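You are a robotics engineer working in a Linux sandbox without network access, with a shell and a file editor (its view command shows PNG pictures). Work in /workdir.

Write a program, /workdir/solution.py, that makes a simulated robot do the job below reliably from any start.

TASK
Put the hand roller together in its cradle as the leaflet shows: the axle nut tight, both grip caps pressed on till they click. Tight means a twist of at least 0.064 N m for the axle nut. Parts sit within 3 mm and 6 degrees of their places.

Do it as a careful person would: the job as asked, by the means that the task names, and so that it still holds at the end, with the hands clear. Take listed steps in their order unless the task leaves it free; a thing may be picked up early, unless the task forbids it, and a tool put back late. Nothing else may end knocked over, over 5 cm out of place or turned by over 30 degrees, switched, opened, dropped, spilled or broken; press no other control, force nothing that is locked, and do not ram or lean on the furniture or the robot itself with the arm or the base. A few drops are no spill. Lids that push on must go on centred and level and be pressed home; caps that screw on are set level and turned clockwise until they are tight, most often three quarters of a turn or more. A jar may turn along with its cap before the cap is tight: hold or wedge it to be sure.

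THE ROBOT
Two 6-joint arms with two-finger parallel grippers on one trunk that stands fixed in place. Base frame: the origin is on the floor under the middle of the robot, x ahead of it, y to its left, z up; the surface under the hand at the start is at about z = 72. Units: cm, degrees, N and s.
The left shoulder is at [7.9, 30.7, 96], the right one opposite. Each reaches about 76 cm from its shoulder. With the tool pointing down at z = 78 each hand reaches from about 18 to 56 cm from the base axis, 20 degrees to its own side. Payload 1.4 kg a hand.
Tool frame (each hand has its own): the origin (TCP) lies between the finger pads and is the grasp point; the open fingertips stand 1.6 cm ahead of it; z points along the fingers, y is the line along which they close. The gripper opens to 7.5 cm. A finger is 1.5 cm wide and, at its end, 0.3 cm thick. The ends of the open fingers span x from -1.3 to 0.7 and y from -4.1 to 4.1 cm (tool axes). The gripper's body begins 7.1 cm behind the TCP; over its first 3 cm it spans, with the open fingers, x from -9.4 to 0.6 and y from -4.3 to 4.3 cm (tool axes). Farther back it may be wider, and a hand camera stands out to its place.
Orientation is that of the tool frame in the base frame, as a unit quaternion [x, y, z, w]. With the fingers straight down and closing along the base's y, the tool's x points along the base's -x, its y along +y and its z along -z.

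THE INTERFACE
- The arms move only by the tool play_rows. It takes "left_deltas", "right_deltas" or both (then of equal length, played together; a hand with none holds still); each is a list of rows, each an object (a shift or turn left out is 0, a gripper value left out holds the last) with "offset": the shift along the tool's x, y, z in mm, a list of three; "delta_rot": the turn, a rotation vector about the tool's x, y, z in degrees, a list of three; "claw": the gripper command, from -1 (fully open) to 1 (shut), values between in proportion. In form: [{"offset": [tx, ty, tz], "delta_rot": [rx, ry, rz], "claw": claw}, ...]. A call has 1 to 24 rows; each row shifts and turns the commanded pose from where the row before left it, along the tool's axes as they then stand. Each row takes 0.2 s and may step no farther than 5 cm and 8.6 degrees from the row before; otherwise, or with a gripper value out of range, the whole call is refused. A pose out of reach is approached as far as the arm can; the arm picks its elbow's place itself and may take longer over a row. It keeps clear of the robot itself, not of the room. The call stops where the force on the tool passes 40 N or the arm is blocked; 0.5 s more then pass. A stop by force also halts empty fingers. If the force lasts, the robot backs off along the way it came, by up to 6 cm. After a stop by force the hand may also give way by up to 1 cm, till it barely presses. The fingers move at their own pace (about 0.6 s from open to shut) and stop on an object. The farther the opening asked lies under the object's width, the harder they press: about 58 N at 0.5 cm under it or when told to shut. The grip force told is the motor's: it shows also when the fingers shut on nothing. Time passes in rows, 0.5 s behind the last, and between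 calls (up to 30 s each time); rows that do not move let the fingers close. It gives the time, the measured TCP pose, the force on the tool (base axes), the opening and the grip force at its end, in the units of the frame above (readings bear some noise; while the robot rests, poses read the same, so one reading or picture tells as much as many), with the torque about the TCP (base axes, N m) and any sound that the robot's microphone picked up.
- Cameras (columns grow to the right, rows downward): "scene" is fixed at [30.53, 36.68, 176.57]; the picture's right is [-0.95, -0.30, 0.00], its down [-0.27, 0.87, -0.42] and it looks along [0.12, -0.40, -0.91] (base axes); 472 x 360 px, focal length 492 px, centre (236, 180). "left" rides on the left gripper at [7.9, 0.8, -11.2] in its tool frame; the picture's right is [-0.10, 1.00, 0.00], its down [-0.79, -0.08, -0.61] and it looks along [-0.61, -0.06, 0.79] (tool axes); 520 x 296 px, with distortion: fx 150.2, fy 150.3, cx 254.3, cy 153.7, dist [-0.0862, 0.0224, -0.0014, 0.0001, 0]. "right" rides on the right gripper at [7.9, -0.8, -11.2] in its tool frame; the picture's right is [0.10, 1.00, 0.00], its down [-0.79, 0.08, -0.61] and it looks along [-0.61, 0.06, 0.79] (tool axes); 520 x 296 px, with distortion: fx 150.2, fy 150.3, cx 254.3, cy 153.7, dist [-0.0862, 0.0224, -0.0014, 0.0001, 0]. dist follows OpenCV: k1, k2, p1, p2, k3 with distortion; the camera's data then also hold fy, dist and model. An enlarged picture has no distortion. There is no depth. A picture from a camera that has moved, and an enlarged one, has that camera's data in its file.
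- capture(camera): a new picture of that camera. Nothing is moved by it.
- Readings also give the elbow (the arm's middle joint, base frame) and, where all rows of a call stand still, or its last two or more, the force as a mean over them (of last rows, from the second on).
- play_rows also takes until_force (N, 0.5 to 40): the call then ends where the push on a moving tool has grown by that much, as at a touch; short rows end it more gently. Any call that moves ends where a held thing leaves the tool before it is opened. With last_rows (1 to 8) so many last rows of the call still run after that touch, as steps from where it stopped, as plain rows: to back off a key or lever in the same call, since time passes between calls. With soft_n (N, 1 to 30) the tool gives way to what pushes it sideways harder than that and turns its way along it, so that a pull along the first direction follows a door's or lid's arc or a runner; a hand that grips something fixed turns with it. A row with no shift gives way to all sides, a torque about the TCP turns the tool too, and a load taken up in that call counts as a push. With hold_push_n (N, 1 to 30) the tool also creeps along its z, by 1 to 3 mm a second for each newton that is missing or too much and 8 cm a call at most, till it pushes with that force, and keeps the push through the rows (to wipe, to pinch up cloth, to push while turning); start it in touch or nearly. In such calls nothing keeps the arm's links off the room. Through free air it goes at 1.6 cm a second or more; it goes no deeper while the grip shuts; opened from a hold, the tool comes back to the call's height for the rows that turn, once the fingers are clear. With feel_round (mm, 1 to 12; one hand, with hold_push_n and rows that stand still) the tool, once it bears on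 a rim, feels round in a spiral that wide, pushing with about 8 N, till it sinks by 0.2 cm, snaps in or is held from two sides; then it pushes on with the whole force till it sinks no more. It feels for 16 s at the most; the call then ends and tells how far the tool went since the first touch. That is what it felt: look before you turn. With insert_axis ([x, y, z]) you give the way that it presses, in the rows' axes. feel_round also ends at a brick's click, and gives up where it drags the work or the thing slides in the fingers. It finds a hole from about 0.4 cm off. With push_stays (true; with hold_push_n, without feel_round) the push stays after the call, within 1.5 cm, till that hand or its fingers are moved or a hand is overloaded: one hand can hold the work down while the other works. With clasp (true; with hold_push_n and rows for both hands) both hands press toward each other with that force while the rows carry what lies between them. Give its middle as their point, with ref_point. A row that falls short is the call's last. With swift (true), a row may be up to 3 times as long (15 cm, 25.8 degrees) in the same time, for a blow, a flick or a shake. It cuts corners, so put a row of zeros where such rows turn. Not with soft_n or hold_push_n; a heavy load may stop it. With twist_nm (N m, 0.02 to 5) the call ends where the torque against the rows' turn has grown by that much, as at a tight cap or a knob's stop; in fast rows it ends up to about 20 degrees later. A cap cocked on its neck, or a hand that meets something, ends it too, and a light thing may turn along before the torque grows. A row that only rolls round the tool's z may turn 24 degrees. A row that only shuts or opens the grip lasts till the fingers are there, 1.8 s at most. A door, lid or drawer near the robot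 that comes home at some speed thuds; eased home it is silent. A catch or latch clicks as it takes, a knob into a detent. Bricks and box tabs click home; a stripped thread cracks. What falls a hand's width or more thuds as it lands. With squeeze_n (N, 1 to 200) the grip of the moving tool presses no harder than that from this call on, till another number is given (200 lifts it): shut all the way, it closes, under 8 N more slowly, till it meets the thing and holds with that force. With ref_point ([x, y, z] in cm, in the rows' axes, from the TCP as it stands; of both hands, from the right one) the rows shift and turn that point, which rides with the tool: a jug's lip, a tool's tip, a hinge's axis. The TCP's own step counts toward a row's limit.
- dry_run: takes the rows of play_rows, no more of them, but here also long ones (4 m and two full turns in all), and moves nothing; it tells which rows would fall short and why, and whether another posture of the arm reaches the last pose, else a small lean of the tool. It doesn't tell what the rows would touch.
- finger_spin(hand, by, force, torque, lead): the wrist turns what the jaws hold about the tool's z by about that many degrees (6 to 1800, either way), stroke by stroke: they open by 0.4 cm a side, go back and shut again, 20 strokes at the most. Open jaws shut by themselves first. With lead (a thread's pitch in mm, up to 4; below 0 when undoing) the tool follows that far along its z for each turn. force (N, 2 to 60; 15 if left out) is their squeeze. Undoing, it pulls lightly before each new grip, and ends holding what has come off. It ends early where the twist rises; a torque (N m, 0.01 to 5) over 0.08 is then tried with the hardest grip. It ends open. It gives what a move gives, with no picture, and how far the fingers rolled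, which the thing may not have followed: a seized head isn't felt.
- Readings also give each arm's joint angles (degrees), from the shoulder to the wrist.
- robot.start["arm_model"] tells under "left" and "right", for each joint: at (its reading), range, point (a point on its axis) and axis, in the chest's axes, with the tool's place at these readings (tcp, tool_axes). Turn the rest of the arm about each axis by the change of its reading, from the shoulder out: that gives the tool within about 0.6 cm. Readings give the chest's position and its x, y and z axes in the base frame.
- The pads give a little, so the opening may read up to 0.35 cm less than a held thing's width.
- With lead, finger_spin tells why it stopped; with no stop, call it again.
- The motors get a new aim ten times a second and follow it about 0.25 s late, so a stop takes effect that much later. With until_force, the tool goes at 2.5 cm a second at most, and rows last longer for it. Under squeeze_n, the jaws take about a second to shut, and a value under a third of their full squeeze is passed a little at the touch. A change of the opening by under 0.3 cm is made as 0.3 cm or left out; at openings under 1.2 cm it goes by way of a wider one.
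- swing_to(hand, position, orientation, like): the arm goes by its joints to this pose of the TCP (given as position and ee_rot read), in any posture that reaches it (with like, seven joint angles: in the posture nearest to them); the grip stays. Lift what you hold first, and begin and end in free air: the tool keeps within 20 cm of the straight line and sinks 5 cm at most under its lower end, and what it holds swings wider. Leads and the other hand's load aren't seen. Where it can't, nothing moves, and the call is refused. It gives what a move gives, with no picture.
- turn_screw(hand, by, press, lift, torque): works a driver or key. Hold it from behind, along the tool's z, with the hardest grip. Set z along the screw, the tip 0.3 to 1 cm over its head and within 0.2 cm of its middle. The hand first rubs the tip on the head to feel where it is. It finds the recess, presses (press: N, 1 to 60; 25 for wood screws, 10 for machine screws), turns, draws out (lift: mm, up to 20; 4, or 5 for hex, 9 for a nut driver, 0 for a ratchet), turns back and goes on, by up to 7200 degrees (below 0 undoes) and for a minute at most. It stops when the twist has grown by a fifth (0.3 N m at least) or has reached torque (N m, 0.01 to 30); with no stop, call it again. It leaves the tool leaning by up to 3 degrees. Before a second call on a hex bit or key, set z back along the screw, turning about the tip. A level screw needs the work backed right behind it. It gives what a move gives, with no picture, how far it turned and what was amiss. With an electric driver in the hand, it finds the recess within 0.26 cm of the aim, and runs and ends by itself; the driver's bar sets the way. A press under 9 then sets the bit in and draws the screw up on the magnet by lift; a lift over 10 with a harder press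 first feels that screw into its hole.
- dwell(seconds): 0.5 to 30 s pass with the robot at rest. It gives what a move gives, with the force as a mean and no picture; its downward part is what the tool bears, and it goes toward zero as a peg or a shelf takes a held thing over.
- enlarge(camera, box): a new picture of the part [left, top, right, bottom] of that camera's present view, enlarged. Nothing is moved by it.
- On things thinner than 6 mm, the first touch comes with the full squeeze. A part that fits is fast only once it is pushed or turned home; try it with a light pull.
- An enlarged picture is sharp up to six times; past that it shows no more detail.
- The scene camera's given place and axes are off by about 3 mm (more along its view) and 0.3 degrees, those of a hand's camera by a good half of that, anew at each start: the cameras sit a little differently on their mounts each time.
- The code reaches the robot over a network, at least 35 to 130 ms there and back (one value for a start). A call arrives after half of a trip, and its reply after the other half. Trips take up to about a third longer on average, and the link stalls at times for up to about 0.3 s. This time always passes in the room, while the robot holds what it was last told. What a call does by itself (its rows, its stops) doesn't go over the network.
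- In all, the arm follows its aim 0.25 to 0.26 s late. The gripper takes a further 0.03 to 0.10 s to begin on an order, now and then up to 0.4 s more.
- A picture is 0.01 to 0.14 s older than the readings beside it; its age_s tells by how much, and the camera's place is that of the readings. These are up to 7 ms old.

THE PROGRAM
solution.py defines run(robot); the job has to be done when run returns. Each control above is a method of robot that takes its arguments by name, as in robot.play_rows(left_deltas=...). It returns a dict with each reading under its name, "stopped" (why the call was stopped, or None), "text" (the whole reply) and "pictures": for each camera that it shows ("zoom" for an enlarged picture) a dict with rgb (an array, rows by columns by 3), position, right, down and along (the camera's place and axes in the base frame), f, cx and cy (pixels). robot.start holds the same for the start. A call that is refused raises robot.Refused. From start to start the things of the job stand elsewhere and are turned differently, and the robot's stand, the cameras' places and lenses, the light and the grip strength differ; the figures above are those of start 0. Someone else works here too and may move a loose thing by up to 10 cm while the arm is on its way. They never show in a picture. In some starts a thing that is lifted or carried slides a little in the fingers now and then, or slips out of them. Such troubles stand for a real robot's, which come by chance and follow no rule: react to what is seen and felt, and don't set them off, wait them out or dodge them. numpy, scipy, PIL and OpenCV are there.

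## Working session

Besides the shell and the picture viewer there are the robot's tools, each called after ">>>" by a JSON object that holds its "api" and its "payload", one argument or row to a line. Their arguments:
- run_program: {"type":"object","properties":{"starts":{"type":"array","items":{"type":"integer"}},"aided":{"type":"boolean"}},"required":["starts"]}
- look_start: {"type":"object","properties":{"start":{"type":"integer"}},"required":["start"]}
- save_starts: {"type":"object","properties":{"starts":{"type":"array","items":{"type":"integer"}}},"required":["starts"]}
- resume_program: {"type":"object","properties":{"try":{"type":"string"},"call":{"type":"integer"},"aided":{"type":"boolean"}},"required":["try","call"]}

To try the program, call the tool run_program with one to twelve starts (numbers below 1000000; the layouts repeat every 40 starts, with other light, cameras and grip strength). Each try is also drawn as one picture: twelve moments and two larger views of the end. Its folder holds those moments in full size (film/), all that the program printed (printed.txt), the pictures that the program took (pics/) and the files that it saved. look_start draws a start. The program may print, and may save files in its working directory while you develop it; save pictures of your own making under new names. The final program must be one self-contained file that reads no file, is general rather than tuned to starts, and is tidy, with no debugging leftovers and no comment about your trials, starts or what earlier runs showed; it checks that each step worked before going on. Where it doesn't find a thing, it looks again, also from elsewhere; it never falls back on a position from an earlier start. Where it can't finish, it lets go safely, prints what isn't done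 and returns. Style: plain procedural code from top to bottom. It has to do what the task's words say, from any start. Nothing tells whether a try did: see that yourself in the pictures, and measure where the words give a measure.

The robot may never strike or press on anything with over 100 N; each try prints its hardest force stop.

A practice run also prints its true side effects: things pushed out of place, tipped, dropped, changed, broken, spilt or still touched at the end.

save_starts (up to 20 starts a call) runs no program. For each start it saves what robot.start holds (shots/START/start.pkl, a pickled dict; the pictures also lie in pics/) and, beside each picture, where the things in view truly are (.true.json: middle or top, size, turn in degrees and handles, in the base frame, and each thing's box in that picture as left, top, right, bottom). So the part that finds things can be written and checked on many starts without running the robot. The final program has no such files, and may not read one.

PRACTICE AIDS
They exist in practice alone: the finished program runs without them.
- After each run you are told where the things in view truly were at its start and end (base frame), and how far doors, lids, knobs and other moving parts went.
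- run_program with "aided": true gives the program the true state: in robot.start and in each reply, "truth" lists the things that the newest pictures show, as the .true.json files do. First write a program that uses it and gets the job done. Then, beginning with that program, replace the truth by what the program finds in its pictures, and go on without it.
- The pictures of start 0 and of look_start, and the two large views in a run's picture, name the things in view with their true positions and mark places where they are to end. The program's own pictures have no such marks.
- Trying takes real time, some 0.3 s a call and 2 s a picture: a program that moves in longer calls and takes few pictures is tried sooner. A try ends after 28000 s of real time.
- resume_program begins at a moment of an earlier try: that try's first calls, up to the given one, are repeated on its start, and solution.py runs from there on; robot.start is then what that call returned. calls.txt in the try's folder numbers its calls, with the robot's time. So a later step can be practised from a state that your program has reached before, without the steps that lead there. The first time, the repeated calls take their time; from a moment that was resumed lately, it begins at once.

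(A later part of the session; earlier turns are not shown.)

```bash
cd /workdir; cat dev/lib.py dev/sim.py dev/truth.py dev/view.py dev/log.sh dev/sheet.py; ls runs/013_start1 runs/013_start1/film
```

```text
import glob, pickle, sys, time
for _f in sorted(glob.glob('/workdir/src/[a-y]_*.py')):
    exec(compile(open(_f).read(), _f, 'exec'), globals())
np.set_printoptions(precision=2,suppress=True,linewidth=170)
from sheet import sheet
LOG=[]
KEEP=('rgb','T','f','centre','hand','tool','width','fixed')
def keep(v,**tags):
    LOG.append({k:v[k] for k in KEEP if k in v}|tags); return v
def save(): pickle.dump(LOG,open('log.pkl','wb'))
def revive(v):
    return make_view(dict(rgb=v['rgb'],f=v['f'],cx=v['centre'][0]+.5,cy=v['centre'][1]+.5),v['T'])|v
def load(run): return [revive(v) if 'rgb' in v else v for v in pickle.load(open(f'/workdir/runs/{run}/log.pkl','rb'))]
def rectify(v,o,a,b,ra,rb,res):
    """picture on the plane o + s a + t b; s to the right, t upward"""
    s=np.arange(ra[0],ra[1],res);t=np.arange(rb[1],rb[0],-res)
    P=np.array(o,float)+s[None,:,None]*np.array(a,float)+t[:,None,None]*np.array(b,float)
    im=cv2.remap(v['rgb'],project(v,P).astype(np.float32),None,cv2.INTER_CUBIC)
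    for k in np.arange(np.ceil(ra[0]*2),ra[1]*2)/2:
        x=int(round((k-ra[0])/res)); cv2.line(im,(x,im.shape[0]-8),(x,im.shape[0]),(255,255,0),1)
        if k%1==0: cv2.putText(im,'%g'%k,(x-5,im.shape[0]-11),0,0.38,(255,255,0))
    for k in np.arange(np.ceil(rb[0]*2),rb[1]*2)/2:
        y=int(round((rb[1]-k)/res)); cv2.line(im,(0,y),(8,y),(255,255,0),1)
        if k%1==0: cv2.putText(im,'%g'%k,(10,y+4),0,0.38,(255,255,0))
    return im
def dbg(*a): print('%5.0f'%world['reply'].get('time',0),*[('%.2f'%x if isinstance(x,(float,np.floating)) else np.array(x) if isinstance(x,tuple) else x) for x in a],flush=True)
def dbg_keep(v,tag,name=None,T=None):
    keep(v,tag=tag,name=name,fit=T,things={k:dict(t) for k,t in things.items()},time=world['reply'].get('time',0),held=arms[v['hand']]['held'])
def goto(hand,T):
    c=read_of(hand,T); assert room_left(hand,c)>0,(T,joints_for(hand,c))
    r=play(hand,sweep(hand,arms[hand]['read'],c)+[c])
    if r['stopped']: print('STOP',r['stopped'])
def boot(robot):
    wake(robot)
    views={}
    for hand,s in zip(HANDS,(1,-1)):
        goto(hand,pose([38,22*s,20],facing(0,0)))
        open_to(hand,4.5); m0=arms[hand]['mount']; dbg('mount',calibrate_mount(hand),(arms[hand]['mount']-m0)[:3,3]*10); open_to(hand,7.5)
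        v=snap(hand,1.25,carry(tool(hand),[0,0,12.]))
        T=grid_search(v,7.2)
        m=mat_middle(v,T)
        views[hand]=(v,T,m); arms[hand]['parked']=False
    mid=np.mean([m-twist_between(v['T'],T,v['tool'][:3,3])[:2] for v,T,m in views.values()],0)
    off=np.r_[mid,0]; world['origin']=world['origin']+off
    for hand,(v,T,m) in views.items():
        arms[hand]['read']=shifted(arms[hand]['read'],-off)
        v['T']=shifted(v['T'],-off); v['tool']=shifted(v['tool'],-off)
        learn_from(v,grid_fit(v,shifted(T,-np.r_[m,0]),np.diag([1.]*3+[.03]*3)**2)); keep(v,tag='boot')
    print('origin',world['origin'])
def draw(v,things,s=2,others=(),hand=False,crop=None):
    im=cv2.resize(v['rgb'],None,fx=s,fy=s,interpolation=cv2.INTER_CUBIC); im=(255*(im/255.)**0.75).astype(np.uint8)
    P=[]
    for kind,T in things:
        sh=SHAPES[kind] if isinstance(kind,str) else kind
        pts,_=shown_edges(v,sh,T,others); P.append(carry(T,pts))
    if hand: P.append(carry(v['tool'],hand_points(v['width'])))
    for u in (project(v,np.concatenate(P))+0.5)*s-0.5:
        if abs(u).max()<5000: cv2.circle(im,tuple(int(round(x)) for x in u),0 if s<2 else 1,(255,0,255),-1)
    if crop:
        c=((project(v,np.concatenate(P)).mean(0) if len(np.concatenate(P)) else np.array([260,148]))*s).astype(int); w,h=crop
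        x=np.clip(c[0]-w//2,0,im.shape[1]-w);y=np.clip(c[1]-h//2,0,im.shape[0]-h); im=im[y:y+h,x:x+w]
    return im
def show(T): return '%s tilt %.1f yaw %.1f'%(T[:3,3],angle_between(T[:3,2],UP),heading(T[:3,0]))
from lib import *
from truth import truth,BOARD
def things_from(tr,origin):
    out={}; caps=0
    for t in tr:
        k=t['name'].split()[-1]
        if k in('board','leaflet','frame'): continue
        R=turn('z',t['yaw'])@turn('x',t.get('tilt',0) if t.get('tilt',0)>45 else 0)
        name=k
        if k=='bush': name='upper bush' if t.get('tilt',0)>90 else 'lower bush'
        if k=='cap': name=('near cap','far cap')[caps]; caps+=1
        out[name]=dict(kind=k,T=pose(np.array(t['centre'])-origin-R@SHAPES[k]['middle'],R))
    return out
FRAME=pose([5.5,6,0],turn('z',-90))
SEAT={'lower bush':pose([0,0,.3]),'core':pose([0,0,1.]),'sleeve':pose([0,0,1.]),'upper bush':pose([0,0,8.7],turn('x',180)),'grip':pose([11.2,0,3.4]),'arm':pose([0,0,5.6]),'nut':pose([0,0,9.0]),'near cap':pose([7.8,0,5.9]),'far cap':pose([14.6,0,5.9])}
LIFT={'lower bush':9,'core':10.5,'sleeve':10.5,'upper bush':4.5,'grip':4.6,'arm':2.8,'nut':2.6,'near cap':2.4,'far cap':2.4}
def setup(s):
    world.update(origin=np.r_[BOARD[s],72.6],dice=np.random.default_rng(0))
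    for h,sd in zip(HANDS,(1,-1)):
        arms[h]=dict(read=pose(np.array([29,41*sd,97])-world['origin'],facing(15*sd)),play=0,model=MODEL_MEAN.copy(),held=None,width=7.5,parked=True)
    things.clear(); things.update(things_from(truth(s),world['origin'])); things['frame']=dict(kind='frame',T=FRAME); things['fixtures']=dict(kind='fixtures',T=np.eye(4))
def desc(T): 
    return 'dir %s x%.0f'%(T[:3,2],heading(-T[:3,0]))
if __name__=='__main__':
  for s in map(int,sys.argv[1:]):
    setup(s); print('start',s,BOARD[s])
    for n in SEAT:
        if n not in things: continue
        t=time.time(); end=shifted(FRAME@SEAT[n],[0,0,2.4 if n=='lower bush' else 0.05]); p=plan_carry(n,things[n]['T'],end,LIFT[n])
        print(' ',n,things[n]['T'][:2,3]+world['origin'][:2],'%.1fs'%(time.time()-t),p and (p['hand'],round(float(p['worth']),1),desc(p['start']@p['grasp']),desc(p['end']@p['grasp'])))
        things[n]['T']=FRAME@SEAT[n]
import json,glob,numpy as np
BOARD={0:(52.5,3),1:(47.5,8),2:(37.5,3),5:(37.5,3),3:(57.5,3),4:(47.5,13),17:(47.5,13),6:(57.5,-2),9:(57.5,-2),7:(52.5,13),8:(57.5,-7),10:(42.5,-2),14:(42.5,-2),15:(42.5,-2),11:(52.5,8),16:(52.5,8),18:(52.5,8),12:(52.5,3),19:(52.5,3),13:(47.5,-7)}
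def truth(s):
    out=[]
    for f in sorted(glob.glob(f'/workdir/shots/{s}/pics/*.true.json')):
        for t in json.load(open(f))['things']:
            if not any(o['name']==t['name'] and o['centre']==t['centre'] for o in out): out.append(t)
    return out
if __name__=='__main__':
    for s in range(20):
        T=truth(s); b=BOARD[s]
        print(s,'board',np.round(b,1),' | '.join('%s %.0f,%.0f%s%s'%(t['name'].split()[-1],t['centre'][0]-b[0],t['centre'][1]-b[1],' y%d'%t['yaw'] if t['name'] in('side arm','wooden grip') else '',' T%d'%t['tilt'] if t['tilt'] else '') for t in T if t['name'] not in('project board','roller frame')))
from lib import *
run=sys.argv[1]; tags=sys.argv[2].split(','); names=sys.argv[3].split(',') if len(sys.argv)>3 and sys.argv[3] else None
L=[v for v in load(run) if v['tag'] in tags and (names is None or v.get('name') in names)]
if len(sys.argv)>4: L=eval('L[%s]'%sys.argv[4])
ims=[]
for v in L:
    th=[(v['things'][v['name']]['kind'],v['fit'])] if v.get('name') else [(t['kind'],t['T']) for t in v.get('things',{}).values() if t['kind']!='fixtures']
    oth=[(t['kind'],t['T']) for k,t in v.get('things',{}).items() if k not in(v.get('name'),'fixtures')] if v.get('name') else ()
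    im=draw(v,th,s=1,others=oth) if th else v['rgb'].copy(); cv2.putText(im,'%s %s %.0f'%(v['tag'],v.get('name'),v.get('time',0)),(3,12),0,0.45,(255,255,0)); ims.append(im)
print(len(ims)); sheet(ims[:12],'/workdir/pics/a.png',3)
#!/bin/bash
# log.sh run [grep -v pattern]
grep -v "^$" /workdir/runs/$1/printed.txt | grep -Ev "${2:-   low}" | sed 's/  */ /g; s/\[ /[/g; s/ \]/]/g' | cut -c1-${3:-150}
import sys
from PIL import Image
def sheet(fs,out,cols=3,scale=1):
    ims=[Image.open(f).convert('RGB') if isinstance(f,str) else Image.fromarray(f) for f in fs]
    ims=[im.resize((int(im.width*scale),int(im.height*scale)),Image.BICUBIC) if scale!=1 else im for im in ims]
    w=max(i.width for i in ims);h=max(i.height for i in ims)
    cols=min(cols,len(ims))
    rows=(len(ims)+cols-1)//cols
    S=Image.new('RGB',(w*cols,h*rows))
    for i,im in enumerate(ims): S.paste(im,((i%cols)*w,(i//cols)*h))
    S.save(out)
if __name__=='__main__':
    sheet(sys.argv[4:],sys.argv[1],int(sys.argv[2]),float(sys.argv[3]))
runs/013_start1:
calls.txt
film
film.png
log.pkl
pics
printed.txt
solution.py

runs/013_start1/film:
00_0s.png
01_28s.png
02_53s.png
03_74s.png
04_102s.png
05_131s.png
06_169s.png
07_210s.png
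08_262s.png
09_323s.png
10_398s.png
11_471s.png
```

```bash
cd /workdir/dev; python3 view.py 013_start1 hover,shut,hold,gate sleeve
```

```text
9
```

View /workdir/pics/a.png

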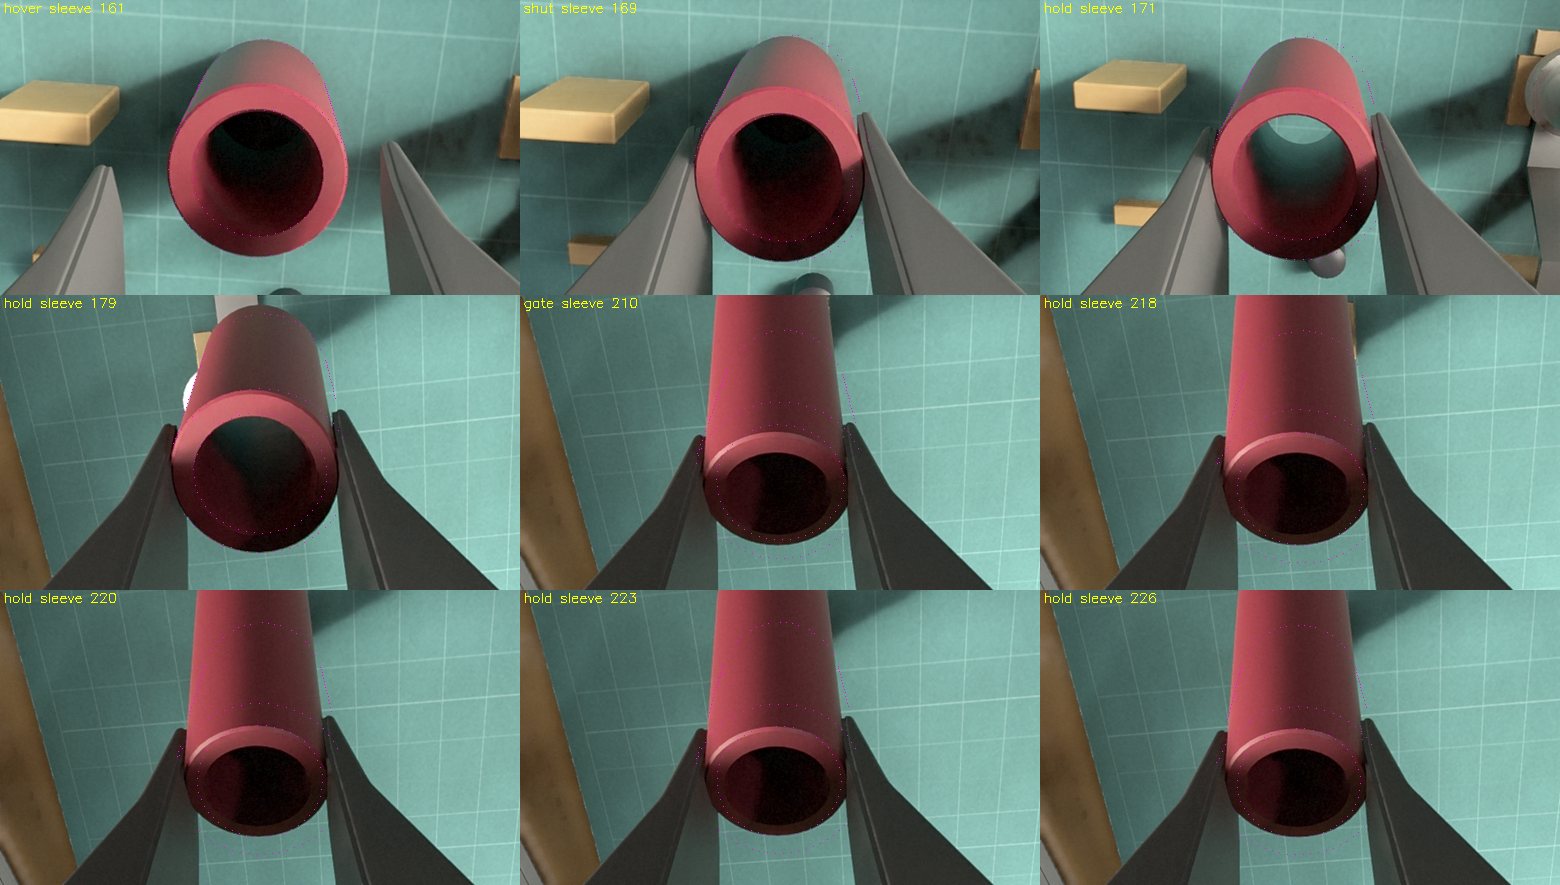

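```bash
cd /workdir; dev/log.sh 013_start1 XXXX | awk '$1>=160 && $1<=228'; grep -n "" runs/013_start1/calls.txt | sed -n '1,3p'; awk '{print}' runs/013_start1/calls.txt | grep -E " (16[6-9]|17[0-9]|18[0-9])\.[0-9] ?s?" | cut -c1-200 | head -40
```

```text
 161 hover sleeve 0.83 [-0.32 0.07 -0.01 0.03 0.03 -0.]
 166 at grasp [-0.23 -0.91 -0.54 -0.01 -0.01 -0.04] [-1.3 0.7 0.7]
 169 shut 3.46 5.90 [-1. 1. 0.9]
 169 in fingers 0.50 [0.89 0.08 -0.05 0.02 -0.01 -0.] [-1.62 0.15 6.29]
 171 hold 0.51 [-0.32 -0.06 0.6] [-0.27 0.14 -0.07] 3.46
 179 hold 0.38 [1.64 -0.18 2.81] [0.55 4.72 0.08] 3.46
 180 low 8.63 lag 0.32 [-7.91 -3.91] [-16.3 1.5 -3.]
 182 low 8.36 lag 0.46 [7.74 -1.18] [9.8 0.1 0.2]
 183 low 7.89 lag 0.75 [6.99 -0.95] [-3.4 0.1 -1.]
 184 low 7.64 lag 0.99 [6.43 -1.67] [-1. 0.3 1.2]
 184 low 7.58 lag 1.11 [5.42 -2.06] [11.1 -1.3 2.]
 196 gate 7.00 False True [0.52 0.05]
 207 gate 7.00 False True [0.1 0.01]
 210 gate 7.00 True True [0.02 0.01]
 211 low 7.29 lag 0.18 [1.16 0.12] [2.6 -0.5 1.8]
 212 low 7.27 lag 0.33 [1.23 -0.42] [8.1 -2.3 3.3]
 212 low 7.22 lag 0.49 [2.11 -0.4] [5.7 -0.8 3.9]
 213 low 7.18 lag 0.70 [1.7 -1.] [5.7 -1.7 2.8]
 214 low 7.19 lag 0.86 [1.33 -0.65] [-3.6 1.3 1.1]
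 215 low 7.14 lag 1.01 [2.12 -0.55] [-6. 0.1 4.2]
 215 through False
 216 low 7.10 lag 0.55 [1.48 -1.69] [-14.1 2.3 2.1]
 217 low 7.05 lag 1.14 [3.83 -3.63] [3.6 -0.2 6.5]
 217 blocked
 218 hold 0.17 [-0.54 -0.12 -0.42] [0.19 1.21 0.03] 3.12
 218 low 7.10 lag 0.55 [3.15 -2.32] [4.9 -0.7 5.9]
 219 low 7.05 lag 1.12 [3.94 -3.29] [3.4 -0.7 6.8]
 219 blocked
 220 hold 0.20 [0.57 -0.21 -0.32] [0.03 0.58 0.01] 3.12
 221 low 7.12 lag 0.53 [1.02 0.39] [-13. 2.6 3.1]
 222 low 7.04 lag 1.12 [2.72 -2.71] [10.7 -2.3 6.3]
 222 blocked
 223 hold 0.20 [0.39 -0.33 -0.11] [0.26 0.52 0.04] 3.12
 224 low 7.10 lag 0.52 [0.65 0.41] [-4.4 0.5 3.2]
 225 low 7.02 lag 1.10 [3.01 -1.9] [2.4 -1.3 6.6]
 225 blocked
 226 hold 0.24 [-0.05 -0.36 0.15] [0.54 0.16 0.08] 3.12
1:1 3.4 s play_rows
2:2 4.8 s play_rows
3:3 4.9 s enlarge
165 166.0 s play_rows
166 168.6 s play_rows
167 168.7 s enlarge
168 168.8 s enlarge
169 170.3 s play_rows
170 171.1 s play_rows
171 171.2 s enlarge
172 176.7 s play_rows
173 179.3 s play_rows
174 179.3 s enlarge
175 179.5 s enlarge
176 180.3 s play_rows
177 181.9 s play_rows
178 182.7 s play_rows
179 183.5 s play_rows
180 184.4 s play_rows
181 185.3 s play_rows
182 186.1 s play_rows
183 186.9 s play_rows
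184 187.6 s play_rows
185 188.5 s play_rows
186 189.3 s play_rows
```

```bash
cd /workdir; dev/log.sh 013_start1 XXXX | awk '$1>=48 && $1<=143'
```

```text
 48 hold 0.88 [0.06 -0.06 -0.04] [0.11 -0.08 0.01] 1.56
 49 low 11.42 lag 0.42 [-0.09 -0.91] [5.3 -1.1 0.4]
 50 low 11.24 lag 0.22 [-1.85 -0.38] [-10.3 1.9 -1.5]
 50 low 10.44 lag 0.46 [-0.44 -0.76] [1.7 -0.1 0.4]
 51 low 10.48 lag 0.62 [0.53 -1.25] [4.9 0.2 1.2]
 52 low 10.41 lag 0.66 [0.3 -1.02] [11.9 -3.3 0.9]
 58 gate 9.90 True True [0.06 0.06]
 59 low 10.26 lag 0.14 [0.68 -0.2] [0.2 -0.8 0.5]
 59 low 10.20 lag 0.03 [-0.46 0.9] [-2.2 0.1 1.1]
 60 low 9.89 lag 0.17 [-0.13 0.47] [6.9 -1.3 3.3]
 61 low 9.83 lag 0.32 [-0.03 0.5] [0.2 0.7 2.7]
 62 low 9.78 lag 0.54 [0.37 0.57] [4.2 -0.8 3.5]
 63 low 9.80 lag 0.76 [2.05 0.29] [12.5 -1.5 3.6]
 63 low 9.82 lag 0.93 [1.81 0.19] [9.8 -1.9 3.9]
 64 low 9.79 lag 1.10 [1.71 0.37] [-3.1 0.8 3.5]
 64 through False
 65 low 9.76 lag 0.57 [2.2 -0.33] [3.6 0. 7.1]
 65 blocked
 66 hold 0.90 [-0.03 -0.06 0.02] [0.05 -0.33 0.01] 1.56
 67 low 9.83 lag 0.00 [0.05 -0.48] [5.9 -0.7 1.5]
 68 low 8.77 lag 0.19 [0.2 0.06] [2. 0.7 3.]
 68 low 8.36 lag 0.76 [0.37 -0.16] [3.3 -0.2 4.6]
 69 low 8.33 lag 1.40 [1.81 0.19] [7.1 -1.2 1.5]
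 69 blocked
 70 hold 0.91 [-0.04 -0.08 -0.03] [0.37 -0.05 0.05] 1.56
 71 low 8.44 lag 0.56 [0.86 -0.06] [12.3 -1.7 2.5]
 72 low 8.40 lag 0.50 [-1.29 0.19] [0.6 0.9 1.6]
 73 low 7.74 lag 0.00 [-0.97 0.04] [2.3 -0.1 2.6]
 74 low 6.52 lag 0.18 [-0.43 -0.28] [1.2 0.2 2.]
 75 low 6.10 lag 0.02 [-0.14 0.26] [10.2 -1.5 0.5]
 76 low 5.34 lag 0.05 [-0.35 0.45] [6.1 -1.7 0.5]
 76 low 4.77 lag 0.00 [-1.16 0.31] [-11.9 2.1 0.3]
 77 low 4.05 lag 0.01 [-0.53 0.47] [-0.6 0.6 1.1]
 78 low 3.46 lag 0.06 [-0.56 0.55] [8.3 -1.2 -1.3]
 79 low 2.91 lag 0.01 [-0.86 0.29] [-2.7 0.9 0.8]
 92 frame 0.82 [5.42 6.06 0.08] tilt 0.3 yaw -89.5 [5.39 6.01 10.08] [5.52 -8.57 6.82]
 92 seated lower bush 0.88 [0. -0.02 0.24] tilt 0.7 yaw 179.7
 92 PLAN core left dir [-0.23 0.11 -0.97] x-26 dir [0.17 0.2 -0.96] x-130
 98 hover core 0.97 [-0.29 -0.35 0.13 0. -0.01 -0.]
 102 at grasp [-0.77 -0.35 -0.4 0.02 0.03 -0.02] [0.9 0.3 0.9]
 104 shut 2.47 10.80 [0.3 0.3 1.2]
 104 in fingers 0.91 [-0.07 0.29 -0.06 -0.05 0.01 -0.] [-1.62 -0.06 6.36]
 106 hold 0.83 [-0.15 0. 0.19] [-0.02 -0.04 -0.01] 2.47
 112 hold 0.83 [0.13 0.05 -0.25] [0.04 -0.1 0.01] 2.47
 114 low 11.25 lag 0.00 [-0.68 -1.03] [-6.3 3.2 -0.3]
 114 low 10.61 lag 0.00 [-0.91 -1.] [-7.8 5.5 -2.1]
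 115 low 9.98 lag 0.21 [-0.02 -1.28] [7.9 -5.3 1.9]
 116 low 9.76 lag 0.13 [-1.05 -0.94] [-8.9 4.8 -1.2]
 120 gate 9.20 True True [0.06 0.02]
 121 low 9.48 lag 0.04 [-0.33 0.52] [-1.4 1.1 0.4]
 122 low 9.32 lag 0.24 [0.61 0.16] [7.5 -5.3 2.4]
 123 low 9.32 lag 0.05 [-0.55 0.59] [-4.8 3.3 -1.]
 124 low 8.93 lag 0.12 [-0.3 0.46] [-2. 1. 0.1]
 124 low 8.80 lag 0.11 [-0.26 0.68] [-5. 2. -2.9]
 125 low 8.59 lag 0.19 [0.19 0.1] [5.5 -3.2 0.7]
 126 low 8.58 lag 0.17 [0.17 0.4] [2. 0.6 -0.4]
 126 through True
 127 low 8.48 lag 0.08 [0.96 0.02] [0.1 -0.3 0.7]
 128 low 7.96 lag 0.00 [-0.32 0.3] [10.2 -5.4 0.1]
 129 low 7.10 lag 0.26 [1.09 -0.39] [0.4 -0.5 0.7]
 129 low 6.76 lag 0.10 [-0.35 0.32] [0.1 -1.1 0.2]
 130 low 6.01 lag 0.26 [0.69 -0.55] [-0.4 0.6 0.]
 131 low 5.56 lag 0.21 [-0.4 0.03] [-0.6 -1.4 1.2]
 132 low 4.91 lag 0.01 [-1.8 0.66] [0.8 -0.8 0.7]
 133 low 4.12 lag 0.00 [-0.34 0.52] [-0.6 -0.6 1.]
 133 low 3.45 lag 0.29 [0.58 -0.64] [0.3 -0.6 0.2]
 134 low 3.14 lag 0.14 [0. -0.32] [-2. 0.9 0.9]
 135 low 2.40 lag 0.00 [-0.97 0.16] [-1.9 0.2 0.5]
 136 low 1.65 lag 0.11 [1.1 -0.67] [0.4 -1. 0.]
 137 low 1.26 lag 0.19 [0.54 -1.36] [7.7 -4.6 -0.8]
 137 low 1.23 lag 0.03 [-0.45 -0.06] [1. -0.2 0.6]
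 137 gate 0.80 True True [0.04 0.13]
 138 low 0.97 lag 0.13 [0.44 -0.47] [0.4 -0.8 0.5]
 139 low 0.90 lag 0.21 [1.07 -0.48] [-0.7 -0.6 0.9]
 140 low 0.78 lag 0.03 [-0.67 0.53] [-1.3 0.4 -0.3]
 141 low 0.40 lag 0.18 [-0.52 0.14] [1.2 -1.3 2.]
 142 low 0.36 lag 0.19 [-0.82 0.63] [-1.1 0.6 0.9]
 142 low 0.16 lag 0.08 [0.55 -0.58] [1.2 -0.7 1.3]
 142 through True
```

```bash
cd /workdir/dev; python3 view.py 013_start1 two "" 0:6
```

```text
6
```

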